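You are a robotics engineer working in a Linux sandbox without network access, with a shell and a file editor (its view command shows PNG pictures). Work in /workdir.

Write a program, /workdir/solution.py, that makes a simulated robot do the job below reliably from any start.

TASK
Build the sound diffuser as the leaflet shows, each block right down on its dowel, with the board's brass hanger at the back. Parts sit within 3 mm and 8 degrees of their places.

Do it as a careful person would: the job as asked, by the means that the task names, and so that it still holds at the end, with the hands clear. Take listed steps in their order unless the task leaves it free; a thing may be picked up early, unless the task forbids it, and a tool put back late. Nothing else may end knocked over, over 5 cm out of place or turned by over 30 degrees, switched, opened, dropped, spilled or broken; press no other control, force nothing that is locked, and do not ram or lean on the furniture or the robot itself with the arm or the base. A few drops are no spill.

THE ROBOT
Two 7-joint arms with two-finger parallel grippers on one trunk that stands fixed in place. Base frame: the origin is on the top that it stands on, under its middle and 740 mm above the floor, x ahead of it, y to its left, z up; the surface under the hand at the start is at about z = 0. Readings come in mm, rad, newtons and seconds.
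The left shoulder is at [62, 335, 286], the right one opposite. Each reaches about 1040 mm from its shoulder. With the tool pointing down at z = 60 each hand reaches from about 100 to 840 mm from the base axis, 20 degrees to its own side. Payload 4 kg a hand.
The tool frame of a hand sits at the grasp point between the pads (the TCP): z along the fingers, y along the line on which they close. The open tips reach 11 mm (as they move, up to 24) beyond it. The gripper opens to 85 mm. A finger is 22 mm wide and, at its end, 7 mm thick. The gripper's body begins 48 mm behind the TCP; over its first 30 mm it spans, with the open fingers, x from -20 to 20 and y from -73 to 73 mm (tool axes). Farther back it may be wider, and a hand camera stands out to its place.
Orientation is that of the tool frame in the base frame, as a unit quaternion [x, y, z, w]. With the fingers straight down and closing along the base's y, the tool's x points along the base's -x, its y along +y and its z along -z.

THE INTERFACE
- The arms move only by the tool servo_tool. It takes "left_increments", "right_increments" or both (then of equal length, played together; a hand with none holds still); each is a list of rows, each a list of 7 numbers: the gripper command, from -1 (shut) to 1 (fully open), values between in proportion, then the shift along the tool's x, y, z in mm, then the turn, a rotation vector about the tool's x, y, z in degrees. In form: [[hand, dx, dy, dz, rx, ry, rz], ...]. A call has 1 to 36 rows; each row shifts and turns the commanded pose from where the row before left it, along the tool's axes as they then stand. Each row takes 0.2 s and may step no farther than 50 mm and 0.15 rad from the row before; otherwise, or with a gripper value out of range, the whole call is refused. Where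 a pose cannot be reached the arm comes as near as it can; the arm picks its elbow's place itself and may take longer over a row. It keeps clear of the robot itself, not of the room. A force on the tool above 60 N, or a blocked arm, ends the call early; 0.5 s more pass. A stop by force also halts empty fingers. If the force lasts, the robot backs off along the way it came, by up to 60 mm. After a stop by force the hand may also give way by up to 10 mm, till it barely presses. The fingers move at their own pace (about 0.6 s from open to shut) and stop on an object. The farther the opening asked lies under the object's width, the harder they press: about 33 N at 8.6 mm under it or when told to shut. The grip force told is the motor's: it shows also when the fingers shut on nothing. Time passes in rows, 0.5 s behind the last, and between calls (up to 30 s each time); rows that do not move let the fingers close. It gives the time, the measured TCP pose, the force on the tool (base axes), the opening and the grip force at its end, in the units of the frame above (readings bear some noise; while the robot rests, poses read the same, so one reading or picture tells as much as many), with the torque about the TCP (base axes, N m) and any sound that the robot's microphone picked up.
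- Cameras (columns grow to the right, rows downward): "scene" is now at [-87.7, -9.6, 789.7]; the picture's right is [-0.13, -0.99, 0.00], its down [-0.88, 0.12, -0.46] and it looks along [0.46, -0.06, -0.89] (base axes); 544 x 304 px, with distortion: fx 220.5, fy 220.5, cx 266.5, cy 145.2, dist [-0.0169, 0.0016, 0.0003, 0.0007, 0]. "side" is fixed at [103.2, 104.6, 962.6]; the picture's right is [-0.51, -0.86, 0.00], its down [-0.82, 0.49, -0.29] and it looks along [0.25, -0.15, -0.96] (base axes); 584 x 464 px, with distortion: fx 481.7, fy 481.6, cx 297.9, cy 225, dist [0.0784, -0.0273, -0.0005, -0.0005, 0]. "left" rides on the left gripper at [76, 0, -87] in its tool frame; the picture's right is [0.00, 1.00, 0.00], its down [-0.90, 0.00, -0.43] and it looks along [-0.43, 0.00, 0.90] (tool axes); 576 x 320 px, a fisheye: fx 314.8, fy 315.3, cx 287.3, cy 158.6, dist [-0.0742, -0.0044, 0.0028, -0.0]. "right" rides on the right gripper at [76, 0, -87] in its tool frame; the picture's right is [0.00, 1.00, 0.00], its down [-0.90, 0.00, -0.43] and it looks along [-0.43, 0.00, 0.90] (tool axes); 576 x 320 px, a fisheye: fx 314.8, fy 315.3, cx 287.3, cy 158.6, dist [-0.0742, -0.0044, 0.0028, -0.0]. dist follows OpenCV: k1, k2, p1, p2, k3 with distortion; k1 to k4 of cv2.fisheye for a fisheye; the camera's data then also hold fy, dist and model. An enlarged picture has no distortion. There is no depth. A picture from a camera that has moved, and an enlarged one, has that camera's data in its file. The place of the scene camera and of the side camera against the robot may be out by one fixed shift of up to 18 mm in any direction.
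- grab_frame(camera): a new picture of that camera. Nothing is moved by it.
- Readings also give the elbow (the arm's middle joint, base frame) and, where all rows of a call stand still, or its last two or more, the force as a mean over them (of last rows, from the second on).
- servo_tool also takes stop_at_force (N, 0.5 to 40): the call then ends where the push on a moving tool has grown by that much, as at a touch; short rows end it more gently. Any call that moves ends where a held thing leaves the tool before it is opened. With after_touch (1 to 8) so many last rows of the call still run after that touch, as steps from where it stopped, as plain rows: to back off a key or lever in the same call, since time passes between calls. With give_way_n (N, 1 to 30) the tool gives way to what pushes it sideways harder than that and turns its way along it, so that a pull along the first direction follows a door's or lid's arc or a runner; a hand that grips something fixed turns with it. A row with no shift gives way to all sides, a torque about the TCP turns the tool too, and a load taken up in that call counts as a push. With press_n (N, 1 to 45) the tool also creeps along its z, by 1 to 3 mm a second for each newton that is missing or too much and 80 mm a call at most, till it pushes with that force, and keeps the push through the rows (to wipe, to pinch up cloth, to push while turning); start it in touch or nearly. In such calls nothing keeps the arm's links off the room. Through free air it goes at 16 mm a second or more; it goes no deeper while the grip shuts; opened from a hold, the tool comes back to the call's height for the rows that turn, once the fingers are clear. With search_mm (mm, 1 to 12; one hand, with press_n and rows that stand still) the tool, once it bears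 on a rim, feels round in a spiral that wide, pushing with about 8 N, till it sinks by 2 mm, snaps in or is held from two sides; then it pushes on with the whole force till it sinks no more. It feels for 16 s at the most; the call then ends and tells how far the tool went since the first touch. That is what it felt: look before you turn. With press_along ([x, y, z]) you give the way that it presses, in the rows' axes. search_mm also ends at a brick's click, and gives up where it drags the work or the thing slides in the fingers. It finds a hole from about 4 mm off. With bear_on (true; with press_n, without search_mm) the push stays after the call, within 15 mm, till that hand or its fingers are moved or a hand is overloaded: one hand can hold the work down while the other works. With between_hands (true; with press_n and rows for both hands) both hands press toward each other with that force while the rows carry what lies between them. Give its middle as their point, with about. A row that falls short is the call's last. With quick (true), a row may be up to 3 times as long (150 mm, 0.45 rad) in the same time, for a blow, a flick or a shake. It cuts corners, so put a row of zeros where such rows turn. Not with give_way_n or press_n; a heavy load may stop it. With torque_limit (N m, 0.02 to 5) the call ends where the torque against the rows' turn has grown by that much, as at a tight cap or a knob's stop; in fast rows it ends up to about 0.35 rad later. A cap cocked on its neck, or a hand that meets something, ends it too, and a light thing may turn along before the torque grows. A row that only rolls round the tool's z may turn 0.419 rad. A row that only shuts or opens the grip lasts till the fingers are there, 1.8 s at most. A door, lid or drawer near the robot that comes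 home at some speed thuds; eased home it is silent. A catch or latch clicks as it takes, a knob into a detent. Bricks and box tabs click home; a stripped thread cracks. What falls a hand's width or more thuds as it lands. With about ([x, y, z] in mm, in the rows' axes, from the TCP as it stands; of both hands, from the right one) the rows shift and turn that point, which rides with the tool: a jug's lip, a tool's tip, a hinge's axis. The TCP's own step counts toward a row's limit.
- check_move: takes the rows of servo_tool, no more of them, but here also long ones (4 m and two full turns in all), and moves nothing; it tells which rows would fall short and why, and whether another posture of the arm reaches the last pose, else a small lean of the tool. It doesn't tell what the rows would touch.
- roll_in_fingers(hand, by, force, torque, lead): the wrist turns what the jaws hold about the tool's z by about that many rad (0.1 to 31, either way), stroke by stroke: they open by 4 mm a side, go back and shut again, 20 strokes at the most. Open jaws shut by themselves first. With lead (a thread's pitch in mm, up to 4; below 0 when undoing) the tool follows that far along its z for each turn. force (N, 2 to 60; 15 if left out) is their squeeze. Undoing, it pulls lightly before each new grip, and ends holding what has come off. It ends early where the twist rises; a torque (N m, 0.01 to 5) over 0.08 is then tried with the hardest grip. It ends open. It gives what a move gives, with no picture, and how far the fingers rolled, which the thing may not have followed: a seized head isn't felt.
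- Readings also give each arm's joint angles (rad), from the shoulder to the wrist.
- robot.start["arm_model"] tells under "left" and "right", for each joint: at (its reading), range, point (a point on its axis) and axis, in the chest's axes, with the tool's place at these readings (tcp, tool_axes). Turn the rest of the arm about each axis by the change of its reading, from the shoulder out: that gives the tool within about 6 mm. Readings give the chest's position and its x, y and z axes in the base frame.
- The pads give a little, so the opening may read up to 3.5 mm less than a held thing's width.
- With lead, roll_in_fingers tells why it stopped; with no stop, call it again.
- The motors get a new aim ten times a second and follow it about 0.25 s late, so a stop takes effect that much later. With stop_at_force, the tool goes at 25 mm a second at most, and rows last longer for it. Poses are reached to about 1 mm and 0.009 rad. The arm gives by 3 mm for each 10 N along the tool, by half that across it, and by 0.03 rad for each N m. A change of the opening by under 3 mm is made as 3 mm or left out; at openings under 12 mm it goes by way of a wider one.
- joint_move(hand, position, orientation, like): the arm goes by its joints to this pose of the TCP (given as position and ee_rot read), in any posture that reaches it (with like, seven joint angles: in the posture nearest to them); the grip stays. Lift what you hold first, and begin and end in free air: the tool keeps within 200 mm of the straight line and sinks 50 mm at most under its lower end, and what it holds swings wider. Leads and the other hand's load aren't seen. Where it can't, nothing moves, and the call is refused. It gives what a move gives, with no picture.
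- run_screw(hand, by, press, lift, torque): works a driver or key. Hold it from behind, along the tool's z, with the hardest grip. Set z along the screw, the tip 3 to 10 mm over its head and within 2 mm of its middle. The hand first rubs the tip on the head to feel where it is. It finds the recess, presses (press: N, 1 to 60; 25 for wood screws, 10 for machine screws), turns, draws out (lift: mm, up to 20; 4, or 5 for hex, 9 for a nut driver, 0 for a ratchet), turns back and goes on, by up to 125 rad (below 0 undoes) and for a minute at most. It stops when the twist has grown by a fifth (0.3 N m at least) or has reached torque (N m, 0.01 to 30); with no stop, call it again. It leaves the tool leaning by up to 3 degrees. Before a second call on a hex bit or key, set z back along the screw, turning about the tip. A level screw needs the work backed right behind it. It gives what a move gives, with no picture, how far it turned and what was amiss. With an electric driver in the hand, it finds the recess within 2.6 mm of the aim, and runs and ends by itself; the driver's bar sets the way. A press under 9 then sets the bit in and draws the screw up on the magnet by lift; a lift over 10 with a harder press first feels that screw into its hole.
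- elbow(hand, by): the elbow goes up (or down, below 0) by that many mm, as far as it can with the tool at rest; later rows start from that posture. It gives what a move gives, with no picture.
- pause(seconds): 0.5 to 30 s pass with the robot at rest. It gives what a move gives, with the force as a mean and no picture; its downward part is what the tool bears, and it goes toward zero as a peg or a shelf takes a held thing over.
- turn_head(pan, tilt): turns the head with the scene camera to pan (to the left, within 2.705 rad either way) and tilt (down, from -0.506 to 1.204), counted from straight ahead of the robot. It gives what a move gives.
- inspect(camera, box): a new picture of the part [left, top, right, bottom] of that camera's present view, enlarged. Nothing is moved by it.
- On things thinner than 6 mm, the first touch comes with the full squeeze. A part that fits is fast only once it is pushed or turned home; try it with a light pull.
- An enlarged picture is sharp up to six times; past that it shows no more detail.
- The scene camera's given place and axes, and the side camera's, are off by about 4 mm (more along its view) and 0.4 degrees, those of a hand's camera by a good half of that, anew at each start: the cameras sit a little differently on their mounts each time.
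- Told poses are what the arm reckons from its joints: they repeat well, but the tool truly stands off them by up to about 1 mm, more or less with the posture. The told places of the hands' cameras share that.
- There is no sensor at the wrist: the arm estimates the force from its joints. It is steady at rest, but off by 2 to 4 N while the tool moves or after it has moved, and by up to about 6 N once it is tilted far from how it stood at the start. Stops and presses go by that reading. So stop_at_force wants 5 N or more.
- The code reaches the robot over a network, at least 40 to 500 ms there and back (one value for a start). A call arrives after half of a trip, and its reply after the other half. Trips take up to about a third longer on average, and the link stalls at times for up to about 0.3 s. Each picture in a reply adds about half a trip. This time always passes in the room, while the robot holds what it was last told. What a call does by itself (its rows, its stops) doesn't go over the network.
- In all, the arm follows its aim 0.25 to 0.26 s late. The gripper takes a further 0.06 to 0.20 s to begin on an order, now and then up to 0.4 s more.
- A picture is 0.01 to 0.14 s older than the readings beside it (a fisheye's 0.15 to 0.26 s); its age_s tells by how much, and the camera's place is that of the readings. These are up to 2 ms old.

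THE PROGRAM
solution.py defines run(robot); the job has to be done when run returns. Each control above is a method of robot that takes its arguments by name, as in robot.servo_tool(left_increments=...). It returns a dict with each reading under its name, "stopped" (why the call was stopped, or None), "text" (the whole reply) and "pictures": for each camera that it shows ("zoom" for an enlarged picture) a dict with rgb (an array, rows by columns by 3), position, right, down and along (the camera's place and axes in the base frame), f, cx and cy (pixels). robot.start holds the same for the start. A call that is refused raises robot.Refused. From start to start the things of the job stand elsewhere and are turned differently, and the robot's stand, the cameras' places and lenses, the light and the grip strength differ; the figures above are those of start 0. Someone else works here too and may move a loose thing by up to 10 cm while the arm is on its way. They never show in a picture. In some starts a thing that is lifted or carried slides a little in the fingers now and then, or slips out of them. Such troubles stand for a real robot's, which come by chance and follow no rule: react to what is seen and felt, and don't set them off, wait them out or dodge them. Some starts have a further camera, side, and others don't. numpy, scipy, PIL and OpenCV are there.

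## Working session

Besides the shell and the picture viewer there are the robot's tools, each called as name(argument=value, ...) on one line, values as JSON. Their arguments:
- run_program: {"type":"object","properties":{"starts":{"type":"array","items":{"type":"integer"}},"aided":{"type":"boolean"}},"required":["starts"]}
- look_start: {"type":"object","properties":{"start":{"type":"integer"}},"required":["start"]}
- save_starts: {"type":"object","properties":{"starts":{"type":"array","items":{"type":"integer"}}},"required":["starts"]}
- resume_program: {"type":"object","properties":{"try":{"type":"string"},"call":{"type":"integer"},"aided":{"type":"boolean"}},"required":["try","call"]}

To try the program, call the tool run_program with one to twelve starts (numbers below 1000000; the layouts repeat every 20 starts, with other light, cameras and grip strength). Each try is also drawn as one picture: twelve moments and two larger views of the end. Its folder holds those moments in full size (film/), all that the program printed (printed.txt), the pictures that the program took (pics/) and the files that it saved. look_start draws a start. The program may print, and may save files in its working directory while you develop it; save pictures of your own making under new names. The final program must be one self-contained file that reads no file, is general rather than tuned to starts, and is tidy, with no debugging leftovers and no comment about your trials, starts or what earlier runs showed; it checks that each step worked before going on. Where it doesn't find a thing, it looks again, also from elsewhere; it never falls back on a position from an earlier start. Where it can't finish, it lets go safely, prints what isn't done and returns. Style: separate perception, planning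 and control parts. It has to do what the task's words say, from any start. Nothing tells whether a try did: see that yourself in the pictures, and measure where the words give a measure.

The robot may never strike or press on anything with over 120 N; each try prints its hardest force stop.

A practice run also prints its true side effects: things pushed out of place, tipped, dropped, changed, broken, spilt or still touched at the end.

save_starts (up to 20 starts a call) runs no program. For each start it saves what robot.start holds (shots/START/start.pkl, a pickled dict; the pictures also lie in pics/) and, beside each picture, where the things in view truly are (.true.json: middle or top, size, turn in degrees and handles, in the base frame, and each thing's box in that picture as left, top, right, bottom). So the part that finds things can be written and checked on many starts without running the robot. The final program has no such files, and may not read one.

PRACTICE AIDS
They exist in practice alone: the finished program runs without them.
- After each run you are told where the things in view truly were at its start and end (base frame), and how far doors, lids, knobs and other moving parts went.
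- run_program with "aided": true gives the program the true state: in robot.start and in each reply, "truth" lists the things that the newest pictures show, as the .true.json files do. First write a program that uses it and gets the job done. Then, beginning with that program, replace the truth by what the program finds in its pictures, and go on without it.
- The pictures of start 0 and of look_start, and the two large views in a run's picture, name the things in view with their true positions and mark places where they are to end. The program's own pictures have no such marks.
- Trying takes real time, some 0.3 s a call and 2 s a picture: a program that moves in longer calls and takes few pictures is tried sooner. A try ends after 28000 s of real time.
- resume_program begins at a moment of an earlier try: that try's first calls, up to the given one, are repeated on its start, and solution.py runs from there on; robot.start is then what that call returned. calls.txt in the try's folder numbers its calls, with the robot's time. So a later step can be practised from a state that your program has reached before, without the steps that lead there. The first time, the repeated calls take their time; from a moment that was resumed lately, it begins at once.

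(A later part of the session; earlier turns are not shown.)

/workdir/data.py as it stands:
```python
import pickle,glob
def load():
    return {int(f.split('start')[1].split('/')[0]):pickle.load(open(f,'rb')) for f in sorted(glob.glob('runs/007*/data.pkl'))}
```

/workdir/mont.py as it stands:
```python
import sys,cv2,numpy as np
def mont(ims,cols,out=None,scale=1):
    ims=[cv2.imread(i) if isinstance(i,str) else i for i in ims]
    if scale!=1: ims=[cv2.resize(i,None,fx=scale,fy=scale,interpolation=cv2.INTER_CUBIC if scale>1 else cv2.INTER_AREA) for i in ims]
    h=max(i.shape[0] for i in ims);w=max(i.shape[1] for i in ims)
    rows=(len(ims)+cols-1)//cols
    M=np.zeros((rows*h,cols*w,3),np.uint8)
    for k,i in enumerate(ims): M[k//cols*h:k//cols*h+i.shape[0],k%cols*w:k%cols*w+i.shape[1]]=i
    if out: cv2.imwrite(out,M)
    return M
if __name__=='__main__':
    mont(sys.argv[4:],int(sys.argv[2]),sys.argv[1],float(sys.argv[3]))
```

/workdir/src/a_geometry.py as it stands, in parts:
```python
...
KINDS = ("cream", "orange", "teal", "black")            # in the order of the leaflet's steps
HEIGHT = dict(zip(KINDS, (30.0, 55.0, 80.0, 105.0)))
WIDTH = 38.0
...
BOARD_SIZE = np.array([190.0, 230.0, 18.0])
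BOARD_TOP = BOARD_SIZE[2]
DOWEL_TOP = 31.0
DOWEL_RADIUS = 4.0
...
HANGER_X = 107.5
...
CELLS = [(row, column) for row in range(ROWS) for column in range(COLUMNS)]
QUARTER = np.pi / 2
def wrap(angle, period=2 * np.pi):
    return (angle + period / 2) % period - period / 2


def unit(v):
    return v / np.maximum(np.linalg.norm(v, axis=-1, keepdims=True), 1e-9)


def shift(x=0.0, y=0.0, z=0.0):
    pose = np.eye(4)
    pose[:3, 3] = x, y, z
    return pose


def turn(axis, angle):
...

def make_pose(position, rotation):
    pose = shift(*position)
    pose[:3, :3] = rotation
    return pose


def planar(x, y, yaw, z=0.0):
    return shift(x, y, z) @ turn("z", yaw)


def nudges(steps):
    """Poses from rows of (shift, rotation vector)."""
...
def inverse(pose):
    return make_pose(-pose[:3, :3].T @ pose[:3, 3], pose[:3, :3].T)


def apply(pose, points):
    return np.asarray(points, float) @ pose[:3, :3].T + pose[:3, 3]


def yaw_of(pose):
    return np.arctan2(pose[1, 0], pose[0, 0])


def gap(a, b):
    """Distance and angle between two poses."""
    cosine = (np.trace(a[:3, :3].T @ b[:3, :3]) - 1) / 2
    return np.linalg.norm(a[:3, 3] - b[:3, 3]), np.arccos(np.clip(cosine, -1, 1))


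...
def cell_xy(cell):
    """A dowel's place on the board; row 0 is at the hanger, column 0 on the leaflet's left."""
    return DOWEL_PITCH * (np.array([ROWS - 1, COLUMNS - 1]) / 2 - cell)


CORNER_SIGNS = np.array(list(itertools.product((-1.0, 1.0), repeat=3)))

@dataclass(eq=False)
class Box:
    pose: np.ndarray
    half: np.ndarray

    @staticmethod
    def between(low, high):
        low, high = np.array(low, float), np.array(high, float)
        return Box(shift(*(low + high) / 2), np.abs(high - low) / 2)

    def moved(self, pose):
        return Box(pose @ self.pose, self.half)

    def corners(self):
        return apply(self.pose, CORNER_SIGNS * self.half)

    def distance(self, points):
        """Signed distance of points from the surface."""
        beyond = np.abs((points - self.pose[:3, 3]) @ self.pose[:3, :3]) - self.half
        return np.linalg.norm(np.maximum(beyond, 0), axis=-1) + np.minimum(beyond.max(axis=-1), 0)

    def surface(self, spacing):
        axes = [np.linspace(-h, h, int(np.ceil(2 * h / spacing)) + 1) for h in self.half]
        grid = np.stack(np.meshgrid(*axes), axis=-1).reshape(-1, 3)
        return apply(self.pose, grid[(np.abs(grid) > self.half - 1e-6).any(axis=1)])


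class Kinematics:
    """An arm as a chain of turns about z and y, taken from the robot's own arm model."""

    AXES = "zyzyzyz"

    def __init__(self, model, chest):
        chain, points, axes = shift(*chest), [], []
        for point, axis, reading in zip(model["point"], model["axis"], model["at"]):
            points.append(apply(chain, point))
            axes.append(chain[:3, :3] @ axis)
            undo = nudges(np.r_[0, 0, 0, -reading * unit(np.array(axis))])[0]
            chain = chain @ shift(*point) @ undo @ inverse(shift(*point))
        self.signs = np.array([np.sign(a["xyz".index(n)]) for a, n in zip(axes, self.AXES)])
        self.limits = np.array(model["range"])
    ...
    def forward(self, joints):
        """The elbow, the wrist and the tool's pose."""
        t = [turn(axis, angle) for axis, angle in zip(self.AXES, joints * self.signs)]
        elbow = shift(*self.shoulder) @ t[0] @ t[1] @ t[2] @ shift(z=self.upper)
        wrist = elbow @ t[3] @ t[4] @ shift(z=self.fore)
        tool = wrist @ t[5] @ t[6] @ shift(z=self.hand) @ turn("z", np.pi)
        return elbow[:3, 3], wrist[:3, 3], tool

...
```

View /workdir/v/a.png

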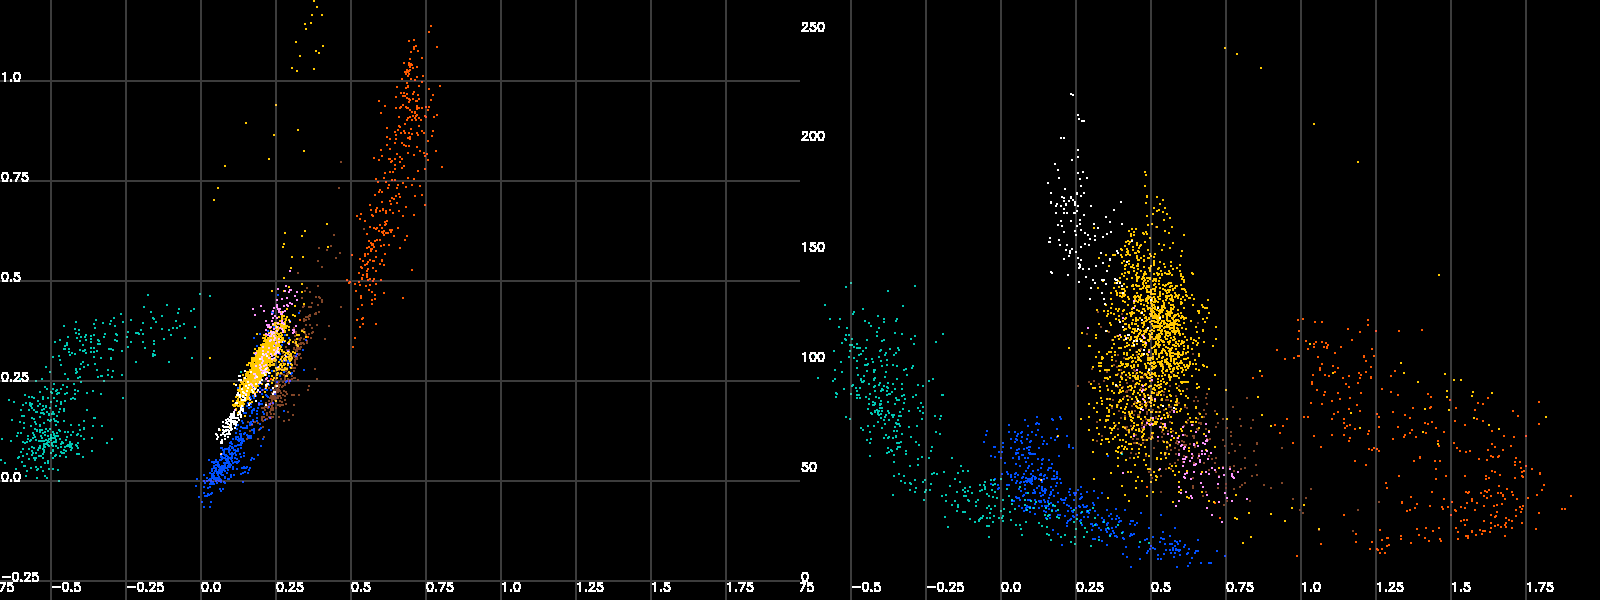

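```bash
cd /workdir; python - <<'E'
s=open('src/a_geometry.py').read()
s=s.replace('''    def moved(self, pose):''','''    @staticmethod
    def along(start, end, half_x, half_y):
        """A bar from start to end, with its own x as near to the frame's x as it can be."""
        start, end = np.array(start, float), np.array(end, float)
        z = unit(end - start)
        y = unit(np.cross(z, [1.0, 1e-6, 0.0]))
        return Box(make_pose((start + end) / 2, np.c_[np.cross(y, z), y, z]),
                   np.array([half_x, half_y, np.linalg.norm(end - start) / 2]))

    def moved(self, pose):''')
s=s.replace('''class Kinematics:''','''@dataclass(eq=False)
class Block:
    """A block's frame is at its middle, with z along it."""
    kind: str
    pose: np.ndarray
    match: float = 0.0          # how well it fitted the picture that placed it
    grain: float = np.inf       # mm per pixel in that picture

    @property
    def box(self):
        return Box(self.pose, np.array([WIDTH, WIDTH, HEIGHT[self.kind]]) / 2)

    @property
    def xy(self):
        return self.pose[:2, 3]

    @property
    def upright(self):
        return abs(self.pose[2, 2]) > 0.98


def seat(cell, kind):
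    """Where a block belongs, in the board's frame."""
    return shift(*cell_xy(cell), BOARD_TOP + HEIGHT[kind] / 2)


def board_box(pose, top=BOARD_TOP):
    return Box(pose @ shift(z=top / 2), np.r_[BOARD_SIZE[:2], top] / 2)


def fingertip(opening):
    """How far the tips reach beyond the TCP."""
    return np.interp(opening, [0, 38, 48, 60, 85], [23.9, 22.6, 21.2, 18.8, 10.8])


def hand_boxes(opening):
    """The gripper with its fittings, in the tool's frame."""
    tip, y = fingertip(opening), opening / 2
    boxes = [Box.between([-20, -27, -105], [20, 27, -49]),
             Box.between([64, -14, -118], [101, 14, -88]),
             Box.between([-55, -19, -122], [-30, 19, -85]),
             Box.between([25, -48, -172], [76, 48, -138])]
    for s in (1, -1):
        boxes += [Box.between([-11, s * y, tip - 38], [11, s * (y + 7.5), tip]),
                  Box.between([-8, s * (y + 7), tip - 38], [8, s * (y + 14), tip - 6]),
                  Box.between([-14, s * (y + 1), tip - 56], [14, s * (y + 17), tip - 37]),
                  Box.between([-13, s * (y + 15), tip - 58], [13, s * (y + 33), tip - 43]),
                  Box.along([0, s * (y + 26), tip - 50], [0, s * 63, -84], 14, 8),
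                  Box.along([0, s * (y + 8), tip - 45], [0, s * 13, -80], 19, 6)]
    return boxes


class Kinematics:''')
s=s.rstrip('\n')+'''

    def links(self, joints):
        """The arm without its fingers, as (start, end, radius)."""
        elbow, wrist, tool = self.forward(joints)
        flange = apply(tool, [0, 0, -185])
        return [(self.shoulder * [1, 1, 0], self.shoulder - [0, 0, 70], 50.0),
                (self.shoulder - [0, 0, 20], self.shoulder + [0, 0, 10], 68.0),
                (self.shoulder, elbow, 56.0), (elbow, wrist, 50.0), (wrist, flange, 44.0),
                (flange, apply(tool, [0, 0, -125]), 39.0)]


'''
open('src/a_geometry.py','w').write(s)
E
cat > src/b_perception.py <<'E'
# ======================================================================================
# Perception
# ======================================================================================

FAR = 1e5


def soft(x):
    return 1 / (1 + np.exp(-np.clip(x, -30, 30)))


def lookup(image, uv, smooth=True):
    uv = np.clip(uv, -1e4, 1e4).astype(np.float32)
    mode = cv2.INTER_LINEAR if smooth else cv2.INTER_NEAREST
    return cv2.remap(image, uv[..., 0], uv[..., 1], mode)


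class View:
    """An enlarged picture with its camera, and the maps that are read from it."""

    def __init__(self, picture, camera, mount_error, robot_boxes):
        self.camera = camera
        self.rgb = picture["rgb"].astype(np.float32)
        self.size = np.array(self.rgb.shape[1::-1])
        self.f = picture["f"]
        self.centre = np.array([picture["cx"], picture["cy"]]) - 0.5
        axes = np.c_[picture["right"], picture["down"], picture["along"]]
        self.told = make_pose(picture["position"], Rotation.from_matrix(axes).as_matrix())
        self.robot_boxes = robot_boxes
        self._edges = {}
        self._read_colours()
        self.correct(mount_error)

    def correct(self, mount_error):
        self.pose = self.told @ mount_error
        self.eye = self.pose[:3, 3]
        self._robot_depth = np.full(self.rgb.shape[:2], FAR, np.float32)
        self._robot_depth = cv2.erode(self.depth(self.robot_boxes), np.ones((7, 7), np.uint8))

    def _read_colours(self):
        red, green, blue = cv2.split(np.log(cv2.GaussianBlur(self.rgb, (0, 0), 0.9) + 8))
        warm, yellow = red - green, green - blue
        light = green - np.percentile(green, 70)
        teal = soft((0.5 * yellow - warm - 0.13) / 0.03)
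        orange = soft((warm - 0.2 * yellow - 0.36) / 0.025)
        black = soft((-0.1 - light - 1.5 * (warm + yellow)) / 0.1) * (1 - teal)
        plain = (1 - teal) * (1 - orange) * (1 - black)
        pale = light - 2 * (warm + yellow)
        wood = (plain > 0.5) & (light > -0.3)
        cream = soft((pale - np.median(pale[wood] if wood.any() else pale) - 0.33) / 0.08) * plain
        self.colour = {"cream": cream * soft((light + 0.3) / 0.08), "orange": orange,
                       "teal": teal, "black": black}
        self.brass = soft((yellow - 0.5) / 0.05) * soft((yellow - 1.6 * warm - 0.12) / 0.04)
        self.light, self.pale = light, pale

    def edges(self, blur):
        """The structure tensor of the colours, measured against the local brightness."""
        if blur not in self._edges:
            level = cv2.GaussianBlur(self.rgb.mean(axis=2), (0, 0), 10)[..., None] + 25
            smooth = cv2.GaussianBlur(self.rgb, (0, 0), blur)
            gx, gy = (cv2.Sobel(smooth, -1, *d) * (blur + 0.5) / (8 * level) for d in ((1, 0), (0, 1)))
            self._edges[blur] = np.dstack([(gx * gx - gy * gy).sum(2), 2 * (gx * gy).sum(2)])
        return self._edges[blur]

    def pixels(self, local):
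        return self.centre + self.f * local[..., :2] / np.maximum(local[..., 2:], 1.0)

    def project(self, points):
        return self.pixels(apply(inverse(self.pose), points))

    def grain(self, point):
        return np.linalg.norm(point - self.eye) / self.f

    def depth(self, boxes):
        """A depth picture of the robot and these boxes."""
        depth = self._robot_depth.copy()
        for box in boxes:
            box = box.moved(inverse(self.pose))
            corners = box.corners()
            if corners[:, 2].min() < 5:
                continue
            uv = self.pixels(corners)
            u0, v0 = np.clip(uv.min(axis=0), 0, self.size).astype(int)
            u1, v1 = np.clip(uv.max(axis=0) + 2, 0, self.size).astype(int)
            u, v = np.meshgrid(np.arange(u0, u1) - self.centre[0], np.arange(v0, v1) - self.centre[1])
            rays = np.stack([u / self.f, v / self.f, np.ones_like(u)], axis=-1) @ box.pose[:3, :3]
            rays[rays == 0] = 1e-9
            middle, spread = -inverse(box.pose)[:3, 3] / rays, box.half / np.abs(rays)
            near, far = (middle - spread).max(axis=-1), (middle + spread).min(axis=-1)
            depth[v0:v1, u0:u1] = np.minimum(depth[v0:v1, u0:u1], np.where(near < far, near, FAR))
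        return depth

    def sees(self, points, depth):
        local = apply(inverse(self.pose), points)
        return lookup(depth, self.pixels(local)[None], smooth=False)[0] > local[:, 2] - 5


class Ground:
    """A grid over the part of the table that the arms reach."""
    STEP = 3.0
    XS, YS = np.arange(-20.0, 600.0, STEP), np.arange(-840.0, 520.0, STEP)
    XY = np.stack(np.meshgrid(XS, YS, indexing="ij"), axis=-1)

    @classmethod
    def warp(cls, view, image, z):
        """The image as it falls on the level z."""
        return lookup(image, view.project(np.dstack([cls.XY, np.full(cls.XY.shape[:2], z)])))


@dataclass
class Outline:
    """Points on a thing's edges, with their direction and the two faces that meet there."""
    point: np.ndarray
    tangent: np.ndarray
    face_a: np.ndarray
    face_b: np.ndarray

    @staticmethod
    def of_box(box, spacing=7.0):
        rows = []
        for k, (i, j) in enumerate(((1, 2), (2, 0), (0, 1))):
            axis, reach = np.eye(3), box.half[k] - 4
            for a, b in itertools.product((-1, 1), repeat=2):
                for t in np.linspace(-reach, reach, int(np.sqrt(60 * reach) / spacing) + 1):
                    point = (a * axis[i] + b * axis[j]) * (box.half - 0.25) + t * axis[k]
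                    rows.append([point, axis[k], a * axis[i], b * axis[j]])
        parts = np.array(rows).transpose(1, 0, 2) @ box.pose[:3, :3].T
        return Outline(parts[0] + box.pose[:3, 3], *parts[1:])

    @staticmethod
    def of_dowel(xy):
        angles = np.arange(12) * np.pi / 6
        out = np.c_[np.cos(angles), np.sin(angles), np.zeros(12)]
        up = np.tile([0.0, 0.0, 1.0], (12, 1))
        rim = np.r_[xy, DOWEL_TOP - 0.7] + (DOWEL_RADIUS - 0.2) * out
        return Outline(rim, np.cross(up, out), up, out)

    @staticmethod
    def join(outlines):
        return Outline(*(np.vstack(parts) for parts in zip(*(vars(o).values() for o in outlines))))

    def only(self, keep):
        return Outline(*(part[keep] for part in vars(self).values()))

    def trace(self, view, poses, depth, blur):
        """For each pose and point: edge strength, faces toward the camera, and whether in sight."""
        local = (inverse(view.pose) @ poses).astype(np.float32)
        point, tangent, face_a, face_b = (part.astype(np.float32) @ local[:, :3, :3].transpose(0, 2, 1)
                                          for part in vars(self).values())
        point += local[:, None, :3, 3]
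        facing = ((face_a * point).sum(-1) < 0).astype(int) + ((face_b * point).sum(-1) < 0)
        uv = view.pixels(point)
        run = unit(view.pixels(point + tangent) - uv)
        tensor = lookup(view.edges(blur), uv)
        across = (tensor[..., 0] * (run[..., 1] ** 2 - run[..., 0] ** 2)
                  - 2 * tensor[..., 1] * run[..., 0] * run[..., 1])
        contrast = np.sqrt(np.maximum(across, 0))
        in_sight = lookup(depth, uv, smooth=False) > point[..., 2] - 5
        outside = view.pixels(point + 2.5 * (face_a + face_b))
        return contrast / (contrast + 0.06), facing, in_sight, outside


class BlockModel:
    """Tells how well a block of one kind, at given poses, explains a picture."""

    def __init__(self, kind):
        self.kind = kind
        box = Block(kind, np.eye(4)).box
        self.outline = Outline.of_box(box)
        spots = list(itertools.product((-0.7, 0.0, 0.7), repeat=2))
        faces = list(itertools.product(range(3), (-1.0, 1.0)))
        self.spots = np.array([np.roll([s, *spot], k) for k, s in faces for spot in spots]) * box.half
        self.normals = np.array([s * np.eye(3)[k] for k, s in faces for _ in spots])

    def rate(self, view, poses, depth, blur=1.0):
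        """The match, the share of its faces that has its colour, and the share in sight."""
        if len(poses) > 2000:
            return np.hstack([self.rate(view, part, depth, blur) for part in np.array_split(poses, 2)])
        colour = view.colour[self.kind]
        strength, facing, in_sight, outside = self.outline.trace(view, poses, depth, blur)
        edge = weighted_mean(strength, (facing > 0) & in_sight)
        unexplained = lookup(depth, outside, smooth=False) >= FAR
        spill = weighted_mean(lookup(colour, outside) * unexplained, (facing == 1) & in_sight)

        local = inverse(view.pose) @ poses
        to_camera = local[:, :3, :3].transpose(0, 2, 1)
        spots = self.spots @ to_camera + local[:, None, :3, 3]
        area = np.maximum(-(self.normals @ to_camera * unit(spots)).sum(-1), 0)
        if self.kind == "cream":      # its shaded sides have the colour of the table
            area = area * (poses[:, 2, :3] @ self.normals.T > 0.55)
        uv = view.pixels(spots)
        open_to_view = lookup(depth, uv, smooth=False) > spots[..., 2] - 5
        fill = weighted_mean(lookup(colour, uv), area * open_to_view)
        seen = np.minimum(weighted_mean(open_to_view, area), weighted_mean(in_sight, facing > 0))
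        return np.array([edge + 0.5 * (fill - 1) - 0.25 * spill, fill, seen])

    def score(self, view, poses, depth, blur):
        match, _, seen = self.rate(view, poses, depth, blur)
        return (match - 0.2) * np.sqrt(seen)


MODELS = {kind: BlockModel(kind) for kind in KINDS}


def weighted_mean(values, weights):
    return (values * weights).sum(axis=-1) / np.maximum(weights.sum(axis=-1), 1e-6)


def blur_for(step, grain):
    return 1.0 if step < 1.6 * grain else 2.0 if step < 4 * grain else 4.0


ON_TABLE = (0, 1, 5)        # which of x, y, z and the turns about them are free
IN_FINGERS = (0, 2, 4)


def climb(score, pose, free, step, grain, lever=25.0, axes=np.eye(3), finest=0.12):
    """Improves a pose by ever smaller shifts and turns along `axes`; a turn's step is step / lever."""
    levels = (-2, -1, 0, 1, 2) if len(free) <= 3 else (-1, 0, 1)
    pattern = np.zeros((len(levels) ** len(free), 6))
    pattern[:, free] = list(itertools.product(levels, repeat=len(free)))
    pattern = pattern[np.argsort(np.abs(pattern).sum(axis=1), kind="stable")]
    for _ in range(16):
        frame = make_pose(pose[:3, 3], axes)
        poses = frame @ nudges(pattern * np.repeat([step, step / lever], 3)) @ inverse(frame) @ pose
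        best = np.argmax(score(poses, blur_for(step, grain)))
        pose = poses[best]
        if np.abs(pattern[best]).max() < levels[-1]:
            step /= 2.2
        if step < finest:
            break
    return pose


def refit_block(view, block, depth, step=1.5):
    """The block fitted anew from where it is thought to be, its fill and its share in sight."""
    model, grain = MODELS[block.kind], view.grain(block.pose[:3, 3])
    pose = climb(lambda poses, blur: model.score(view, poses, depth, blur),
                 block.pose, ON_TABLE, step, grain)
    match, fill, seen = model.rate(view, pose[None], depth)[:, 0]
    return Block(block.kind, pose, match, grain / max(seen, 0.01) ** 2), fill, seen


def overlap(box, others):
    """How deep a box reaches into any of the others."""
    points = np.vstack([box.surface(12), box.pose[:3, 3]])
    return max((-other.distance(points).min() for other in others), default=-FAR)


def resting_poses(view, kind, lying, depth, solids, area):
    """Poses on the table at which the block's upper face would fall on its colour."""
    top = WIDTH if lying else HEIGHT[kind]
    fill = cv2.blur(Ground.warp(view, view.colour[kind], top), (9, 9))
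    fresh = view.colour[kind] * (depth >= FAR)
    news = sum(cv2.blur(Ground.warp(view, fresh, z), (9, 9)) for z in (top, top / 2, 0))
    xy = Ground.XY[(fill > 0.6) & (news > 0.6)]
    middles = np.c_[xy, np.full(len(xy), 10.0)]
    keep = area.distance(middles) < 0
    for solid in solids:
        keep &= solid.distance(middles) > 15
    rests = [shift(z=top / 2) @ turn("z", yaw) @ turn("y", QUARTER * lying)
             for yaw in np.radians(np.arange(0, 180 if lying else 90, 11.25))]
    poses = np.tile(rests, (keep.sum(), 1, 1))
    poses[:, :2, 3] = np.repeat(xy[keep], len(rests), axis=0)
    return poses


def find_blocks(view, kind, most, solids, area, lying=False):
    """Up to `most` blocks of a kind on the table, besides the solids that are known."""
    model, found = MODELS[kind], []
    depth = view.depth(solids)
    poses = resting_poses(view, kind, False, depth, solids, area)
    if lying:
        poses = np.vstack([poses, resting_poses(view, kind, True, depth, solids, area)])
    if not len(poses):
        return found
    scores = model.score(view, poses, depth, blur_for(Ground.STEP, view.grain(poses[0, :3, 3])))
    fits = []
    while len(fits) < 2 * most + 3 and scores.max() > 0.05:
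        start = poses[np.argmax(scores)]
        scores[(np.linalg.norm(poses[:, :2, 3] - start[:2, 3], axis=1) < 22)
               & (np.abs(poses[:, 2, 2] - start[2, 2]) < 0.5)] = -1
        fits.append(refit_block(view, Block(kind, start), depth))
    for block, fill, seen in sorted(fits, key=lambda fit: -fit[0].match):
        known = solids + [other.box for other in found]
        if len(found) == most or block.match < 0.4 or fill < 0.65 or seen < 0.6:
            continue
        covered = lookup(view.depth(known), view.project(block.box.surface(10))[None], False) < FAR
        if overlap(block.box, known) < 4 and covered.mean() < 0.7:
            found.append(block)
    return found


def held_pose(view, block, tool, solids):
    """Fits a block that is held, and so can only have slid or swung between the pads."""
    model, depth = MODELS[block.kind], view.depth(solids)
    grain = view.grain(block.pose[:3, 3])

    def score(poses, blur):
        moved = np.linalg.norm(poses[:, :3, 3] - block.pose[:3, 3], axis=1)
        swung = np.linalg.norm(poses[:, :3, 2] - block.pose[:3, 2], axis=1)
        return model.score(view, poses, depth, blur) - 0.012 * np.log1p(moved + 40 * swung)

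    slides = [(x, 0, z, 0, pitch, 0) for x in np.arange(-16, 17, 2.0) for z in np.arange(-6, 21, 2.0)
              for pitch in np.radians(np.arange(-24, 25, 3))]
    poses = tool @ nudges(slides) @ inverse(tool) @ block.pose
    starts = [(block.pose, 0.5)] + [(pose, 1.0) for pose in poses[np.argsort(-score(poses, 4.0))[:3]]]
    fits = np.array([climb(score, pose, IN_FINGERS, step, grain, 40.0, tool[:3, :3], 0.08)
                     for pose, step in starts])
    pose = fits[np.argmax(score(fits, 1.0))]
    return Block(block.kind, pose, model.rate(view, pose[None], depth)[0, 0], grain)


def dowel_map(view):
    """Small bright spots on the level of the dowels' tops."""
    size = DOWEL_RADIUS / view.grain(np.r_[view.eye[:2] + view.pose[:2, 2] * view.eye[2], 0])
    spots = cv2.morphologyEx(cv2.GaussianBlur(view.light, (0, 0), 0.4 * size), cv2.MORPH_TOPHAT,
                             np.ones((2 * int(1.8 * size) + 1,) * 2, np.uint8))
    spots = np.minimum(Ground.warp(view, spots, DOWEL_TOP) / 0.3, 1)
    return cv2.GaussianBlur(spots, (0, 0), 0.6) - cv2.blur(spots, (9, 9))


def search_board(view, seated):
    """The board's rough pose from its grid of dowels and seated blocks, and the grid's share found."""
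    maps = {kind: cv2.blur(Ground.warp(view, view.colour[kind], BOARD_TOP + HEIGHT[kind]), (11, 11))
            for kind in set(seated.values())}
    maps[None] = dowel_map(view)
    margin, (nx, ny) = 40, maps[None].shape
    maps = {kind: np.pad(image, margin) for kind, image in maps.items()}
    best, best_share = None, -FAR
    for yaw in np.radians(np.arange(0, 360 if seated else 180, 1.5)):
        total = np.zeros((nx, ny), np.float32)
        for cell in CELLS:
            i, j = margin + np.round(turn("z", yaw)[:2, :2] @ cell_xy(cell) / Ground.STEP).astype(int)
            total += maps[seated.get(cell)][i:i + nx, j:j + ny]
        if total.max() / len(CELLS) > best_share:
            best = planar(*Ground.XY.reshape(-1, 2)[total.argmax()], yaw)
            best_share = total.max() / len(CELLS)
    return best, best_share


def fit_board(view, pose, seated, solids, reach=6.0):
    """Fits the board by its rim, its bare dowels and its blocks; gives the pose and the match."""
    parts = [Block(kind, seat(cell, kind)).box for cell, kind in seated.items()]
    rim = Outline.of_box(board_box(np.eye(4)), spacing=3.5)
    outline = Outline.join([rim.only(rim.point[:, 2] > BOARD_TOP - 1)]
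                           + [Outline.of_box(part) for part in parts]
                           + [Outline.of_dowel(cell_xy(cell)) for cell in CELLS if cell not in seated])
    whole = view.depth(solids + [part.moved(pose) for part in parts])
    _, facing, in_sight, _ = outline.trace(view, pose[None], whole, 1.0)
    outline = outline.only((facing[0] > 0) & in_sight[0])
    if len(outline.point) < 60:
        return pose, 0.0

    def score(poses, blur):
        return outline.trace(view, poses, whole, blur)[0].mean(axis=1)

    grain = view.grain(pose[:3, 3])
    fits = np.array([climb(score, pose, ON_TABLE, step, grain, 90.0, finest=0.06)
                     for step in (0.6, reach / 2)])
    scores = score(fits, 1.0)
    return fits[scores.argmax()], scores.max()


def hanger_vote(view, board):
    """Above zero where the brass shows at the board's +x end, below zero at the other."""
    spots = np.array([(HANGER_X + x, y, 3.0) for x in (-5, 0, 5, 9) for y in (-10, -6, 6, 10)])
    ends = [lookup(view.brass, view.project(apply(board @ turn("z", a), spots))[None]).mean()
            for a in (0, np.pi)]
    return ends[0] - ends[1]


def sight_dowels(view, board, solids):
    """The dowels' tops in the board's frame, and the pixels at which they are seen."""
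    depth, ring = view.depth(solids), Outline.of_dowel((0, 0))
    middle, sightings = ring.point.mean(axis=0), []

    def score(poses, blur):
        strength, _, in_sight, _ = ring.trace(view, poses, depth, blur)
        return strength.mean(axis=1) * in_sight.all(axis=1)

    for cell in CELLS:
        start = board @ shift(*cell_xy(cell))
        pose = climb(score, start, (0, 1), 0.5, view.grain(start[:3, 3]), finest=0.04)
        if score(pose[None], 1.0)[0] > 0.45 and gap(start, pose)[0] < 4:
            sightings.append(np.r_[middle + np.r_[cell_xy(cell), 0], view.project(apply(pose, middle))])
    return np.reshape(sightings, (-1, 5))


def calibrate(sightings, board):
    """The cameras' mount errors and the board's pose from (view, dowels seen) pairs."""
    cameras = sorted({view.camera for view, _ in sightings})
    spread = {name: np.repeat([12.0, 0.007] if name == "scene" else [2.5, 0.004], 3) for name in cameras}
    posture_error = np.repeat([0.35, 0.0008], 3)

    def unpack(x):
        parts = x[3:].reshape(-1, 6)
        mounts = {name: nudges(part * spread[name])[0] for name, part in zip(cameras, parts)}
        return board @ planar(x[0], x[1], x[2] / 100), mounts, parts[len(cameras):] * posture_error

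    def misfit(x):
        pose, mounts, errors = unpack(x)
        rows = [x[3:], x[:3] / 100]
        for (view, seen), error in zip(sightings, nudges(errors)):
            camera = view.told @ mounts[view.camera] @ error
            off = (view.pixels(apply(inverse(camera) @ pose, seen[:, :3])) - seen[:, 3:]).ravel() / 0.5
            rows.append(off / (1 + off ** 2 / 4) ** 0.25)
        return np.concatenate(rows)

    return unpack(least_squares(misfit, np.zeros(3 + 6 * (len(cameras) + len(sightings)))).x)[:2]


def find_table_end(view, beyond):
    """The y of the dark joint between the table and the wall, to the right of `beyond`; or None."""
    light = Ground.warp(view, view.light, 0)
    clear = Ground.warp(view, (view.depth([]) >= FAR).astype(np.float32), 0)
    clear = cv2.erode(clear, np.ones((3, 11), np.uint8)) > 0.99
    dip = np.minimum(cv2.morphologyEx(light, cv2.MORPH_BLACKHAT, np.ones((1, 9), np.uint8)), 0.4)
    length = ndimage.maximum_filter1d(dip * clear, 3, axis=1).sum(axis=0) * Ground.STEP / 0.4
    length[Ground.YS > beyond] = 0
    return Ground.YS[length.argmax()] + Ground.STEP if length.max() > 110 else None


def read_plan(view):
    """The kind of block for each cell, from the leaflet's picture from above; or None."""
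    paper = cv2.dilate(cv2.medianBlur(view.pale, 5), np.ones((121, 121), np.uint8))
    for contrast in (1.0, 0.75, 1.3):
        ink = ndimage.binary_fill_holes(thick(view.pale < paper - contrast, 3) & enclosed(view, paper))
        contours, _ = cv2.findContours(thick(ink, 17).astype(np.uint8), cv2.RETR_LIST,
                                       cv2.CHAIN_APPROX_SIMPLE)
        for contour in contours:
            hull = cv2.convexHull(contour)
            corners = cv2.approxPolyDP(hull, 0.04 * cv2.arcLength(hull, True), True)[:, 0]
            plan = read_grid(view, corners) if len(corners) == 4 else None
            if plan:
                return plan
    return None


def thick(mask, width):
    return cv2.morphologyEx(mask.astype(np.uint8), cv2.MORPH_OPEN, np.ones((width, width), np.uint8)) > 0


def enclosed(view, paper):
    """What lies on a sheet of paper."""
    sheet = (view.pale > paper - 0.55).astype(np.uint8)
    return ndimage.binary_fill_holes(cv2.morphologyEx(sheet, cv2.MORPH_CLOSE, np.ones((7, 7), np.uint8)))


def read_grid(view, corners):
    """Reads a drawn board from its four corners; None unless every cell is of one plain colour."""
    if cv2.contourArea(corners) < 1500:
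        return None
    around = corners - corners.mean(axis=0)
    corners = corners[np.argsort(np.arctan2(around[:, 1], around[:, 0]))]
    outline = np.array([[1, 1], [1, -1], [-1, -1], [-1, 1]]) * BOARD_SIZE[:2] / 2
    drawing = cv2.getPerspectiveTransform(outline.astype(np.float32), corners.astype(np.float32))
    spots = np.array(list(itertools.product((-9.0, 0.0, 9.0), repeat=2)))
    uv = cv2.perspectiveTransform(np.array([cell_xy(cell) + spots for cell in CELLS]), drawing)
    logs = np.log(lookup(cv2.GaussianBlur(view.rgb, (0, 0), 1), uv) + 8)
    if logs.std(axis=1).max() > 0.13:
        return None
    red, green, _ = logs.mean(axis=1).T
    warm = red - green - np.median(red - green)
    grey = np.abs(warm) < 0.2
    if grey.sum() < 2 or np.ptp(green[grey]) < 0.5:
        return None
    bright = green > (green[grey].min() + green[grey].max()) / 2
    kinds = np.where(grey, np.where(bright, "cream", "black"), np.where(warm > 0, "orange", "teal"))
    return dict(zip(CELLS, kinds.tolist())) if len(set(kinds)) == len(KINDS) else None


E
cat > build.sh <<'E'
#!/bin/bash
cd /workdir; cat src/[a-e]_*.py > sol.py
if [ "$1" = dev ]; then cat sol.py dev.py $2 > solution.py; elif [ "$1" = final ]; then cp sol.py solution.py; fi
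E
chmod +x build.sh; ./build.sh
cat > viz.py <<'E'
from sol import *
from mont import mont
np.set_printoptions(precision=2,suppress=True,linewidth=200)
NM={'shortest block':'cream','short block':'orange','tall block':'teal','tallest block':'black'}
def draw(view,boxes,im=None,col=(0,255,0),sc=1):
    if im is None: im=cv2.resize(view.rgb[:,:,::-1].astype(np.uint8),None,fx=sc,fy=sc)
    for b in boxes:
        if apply(inverse(view.pose),b.corners())[:,2].min()<5: continue
        uv=((view.project(b.corners())+.5)*sc-.5)*16;e=apply(inverse(b.pose),view.eye)
        for i in range(8):
            for k,bit in enumerate((4,2,1)):
                if not i&bit and any(CORNER_SIGNS[i,a]*e[a]>b.half[a] for a in range(3) if a!=k): cv2.line(im,tuple(uv[i].astype(int)),tuple(uv[i|bit].astype(int)),col,1,cv2.LINE_AA,4)
    return im
E
cat > t_per.py <<'E'
from viz import *
from data import *
import time,sys
D=load();d0=pickle.load(open('shots/0/start.pkl','rb'))
K={h:Kinematics(d0['arm_model'][h],d0['chest position']) for h in ('left','right')}
def mk(c,z,r):
    B=[]
    for h in K:
        T=make_pose(r[h+'_position'],Rotation.from_quat(r[h+'_ee_rot']).as_matrix())
        B+=[b.moved(T) for b in hand_boxes(r[h+'_opening'])]+[Box.along(a,b,q,q) for a,b,q in K[h].links(np.array(r[h+'_joint angles']))]
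    return View(z,c,np.eye(4),B)
def prep(s):
    d=D[s];V=[(t,mk(c,z,r)) for t,c,z,r in d['views'][1:]];W=dict(V)
    t=[t for t in d['truth'] if 'board' in t['name']][0];tb=planar(*t['centre'][:2],np.radians(t['yaw']+90))@shift(-12.5)
    TB=[Block(NM[t['name']],planar(*t['centre'][:2],np.radians(t['yaw']),HEIGHT[NM[t['name']]]/2)) for t in d['truth'] if t['name'] in NM]
    t0=time.time()
    b,sh=search_board(W['over'],{});S=[];info=[];votes=[]
    for tag,v in V:
        if tag in('board','cal'):
            p,sh2=search_board(v,{})
            if abs(wrap(yaw_of(p)-yaw_of(b)))>2:p=p@turn('z',np.pi)
            p,m=fit_board(v,p,{},[]);S.append((v,sight_dowels(v,p,[])));info.append('%.2f/%.2f/%d'%(sh2,m,len(S[-1][1])));votes.append(hanger_vote(v,p))
    b,M=calibrate(S,b)
    if sum(votes)<0:b=b@turn('z',np.pi)
    for _,v in V: v.correct(M.get(v.camera,np.eye(4)))
    if __name__=='__main__':
      print(s,'%.2f'%sh,*info,np.array(votes),'err',(b-tb)[:2,3],'%.1f'%np.degrees(wrap(yaw_of(b)-yaw_of(tb))),'t %.1f'%(time.time()-t0))
      print('   ',*[np.r_[m[:3,3],np.degrees(Rotation.from_matrix(m[:3,:3]).as_rotvec())] for m in M.values()])
    return V,W,b,TB
if __name__=='__main__':
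  out={}
  for s in D:
    V,W,b,TB=out[s]=prep(s)
    p=read_plan(W['leaf']);print('    ',p and ''.join(k[0] for k in p.values()),'wall',[(lambda y:y and round(y-b[1,3]))(find_table_end(W[k],b[1,3]-300)) for k in('over','R')])
    for _,v in V: v._edges={}
  pickle.dump(out,open('/tmp/prep.pkl','wb'))
E
python t_per.py
```

```text
bash:  1621 Killed                     python t_per.py
```

```bash
cd /workdir; free -m; cat /sys/fs/cgroup/memory.max; sed -i 's/V,W,b,TB=out\[s\]=prep(s)/V,W,b,TB=prep(s);out[s]=(b,TB,{v.camera:inverse(v.told)@v.pose for _,v in V})/' t_per.py; python -u t_per.py
```

```text
               total        used        free      shared  buff/cache   available
Mem:            3984         290        3798          13          39        3694
Swap:              0           0           0
18 0.68 0.69/0.84/20 0.66/0.79/20 0.54/0.77/20 0.60/0.80/20 0.54/0.79/20 0.60/0.81/19 0.69/0.81/20 [-0.67 -0.75 -1.   -1.   -1.   -1.   -1.  ] err [-0.28  0.13] -0.1 t 2.0
    [1.33 2.14 1.12 0.25 0.03 0.04] [-0.83  1.31 -0.67  0.13 -0.05 -0.06] [ -0.56  16.02 -10.14  -0.11  -0.11   0.11]
     None wall [-440, -440]
20 0.68 0.72/0.83/20 0.63/0.54/20 0.51/0.39/19 0.55/0.44/19 0.60/0.79/20 0.64/0.80/20 0.69/0.82/20 [0.75 0.75 0.91 1.   1.   1.   1.  ] err [ 0.23 -0.77] 0.4 t 2.0
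    [ 1.43  1.85  4.72 -0.03 -0.   -0.04] [ 0.54  1.43 -0.72  0.02  0.05  0.05] [  3.48  10.28 -11.3   -0.23  -0.04   0.03]
     None wall [-449, -452]
22 0.69 0.71/0.83/20 0.54/0.79/20 0.54/0.75/19 0.58/0.77/20 [-0.75 -1.   -1.   -1.  ] err [-0.92 -0.26] -0.6 t 1.1
    [ 0.64  1.48 -2.28  0.21 -0.13  0.03] [ 2.82  6.7  -7.13 -0.18  0.02 -0.23]
     None wall [None, None]
25 0.63 0.65/0.69/20 0.67/0.80/20 0.62/0.76/20 0.67/0.80/20 0.65/0.77/20 0.59/0.78/20 0.66/0.80/20 [1.   1.   0.74 1.   0.9  1.   1.  ] err [-0.56  0.48] -0.2 t 1.9
    [-1.17  1.83  1.06  0.27 -0.03 -0.13] [ 0.13 -0.82 -3.13  0.24  0.    0.1 ] [-0.43 13.14  7.6  -0.21 -0.03  0.12]
     None wall [-453, -453]
26 0.71 0.72/0.81/20 0.70/0.73/20 0.49/0.54/20 0.55/0.70/20 0.61/0.75/20 0.49/0.61/16 0.65/0.72/20 [-0.75 -0.75 -1.   -1.   -1.    0.   -1.  ] err [-1.43 -1.71] -0.4 t 1.9
    [-1.33  0.58  3.1   0.36 -0.09  0.09] [-7.66  0.45 -2.84 -0.04  0.5   0.34] [  0.16   8.61 -13.54  -0.01  -0.18  -0.35]
     None wall [-431, -431]
28 0.70 0.70/0.85/20 0.70/0.80/20 0.52/0.74/19 0.65/0.75/20 0.65/0.77/20 0.69/0.77/20 0.68/0.79/20 [1.   0.96 1.   0.75 1.   0.75 1.  ] err [-0.35  1.31] 0.1 t 2.0
    [ 1.11  0.45 -2.17 -0.05 -0.04  0.16] [ 1.    2.56  0.36  0.11  0.04 -0.11] [-14.4    2.79   0.79   0.17   0.08  -0.43]
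     None wall [-446, -449]
3 0.68 0.71/0.81/20 0.68/0.78/20 0.53/0.75/20 0.64/0.79/20 0.59/0.78/20 0.60/0.80/19 0.69/0.80/19 [-0.7  -0.75 -1.   -1.   -1.   -1.   -1.  ] err [-0.68 -0.48] 0.1 t 1.9
    [-1.24 -1.47 -1.03  0.27 -0.01 -0.19] [ 2.8   0.46 -0.44  0.51 -0.14  0.07] [-13.4    7.02   2.27  -0.07   0.2   -0.15]
     obctotcbobctobcbotct wall [-443, -440]
30 0.72 0.74/0.84/20 0.52/0.60/20 0.49/0.47/20 0.57/0.59/20 [0.75 1.   1.   1.  ] err [-0.75  0.12] -0.4 t 1.2
    [-2.81  1.14 -5.78  0.16 -0.09  0.04] [ -6.1    8.75 -10.33  -0.07  -0.27   0.03]
     None wall [None, None]
31 0.68 0.71/0.84/20 0.58/0.60/20 0.48/0.40/19 0.51/0.56/20 0.57/0.78/20 0.54/0.74/19 0.69/0.78/20 [0.75 0.74 0.75 1.   1.   1.   1.  ] err [0.79 0.84] -0.2 t 1.9
    [0.23 0.73 5.07 0.37 0.24 0.14] [ 0.65  0.36 -1.45 -0.11 -0.04  0.04] [16.04 -0.43  1.88  0.    0.07 -0.21]
     None wall [-431, -434]
36 0.68 0.69/0.82/20 0.70/0.72/20 0.48/0.52/20 0.63/0.69/20 0.63/0.70/20 0.61/0.57/20 0.56/0.62/20 [0.75 0.75 1.   1.   0.97 1.   1.  ] err [-0.69  0.07] -0.3 t 2.0
    [-5.15 -0.62  2.8   0.37 -0.02 -0.24] [-0.44  2.46 -3.91 -0.03 -0.32  0.37] [-1.24 11.71  2.81  0.09 -0.28 -0.52]
     None wall [-439, -439]cat: /sys/fs/cgroup/memory.max: No such file or directory
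```

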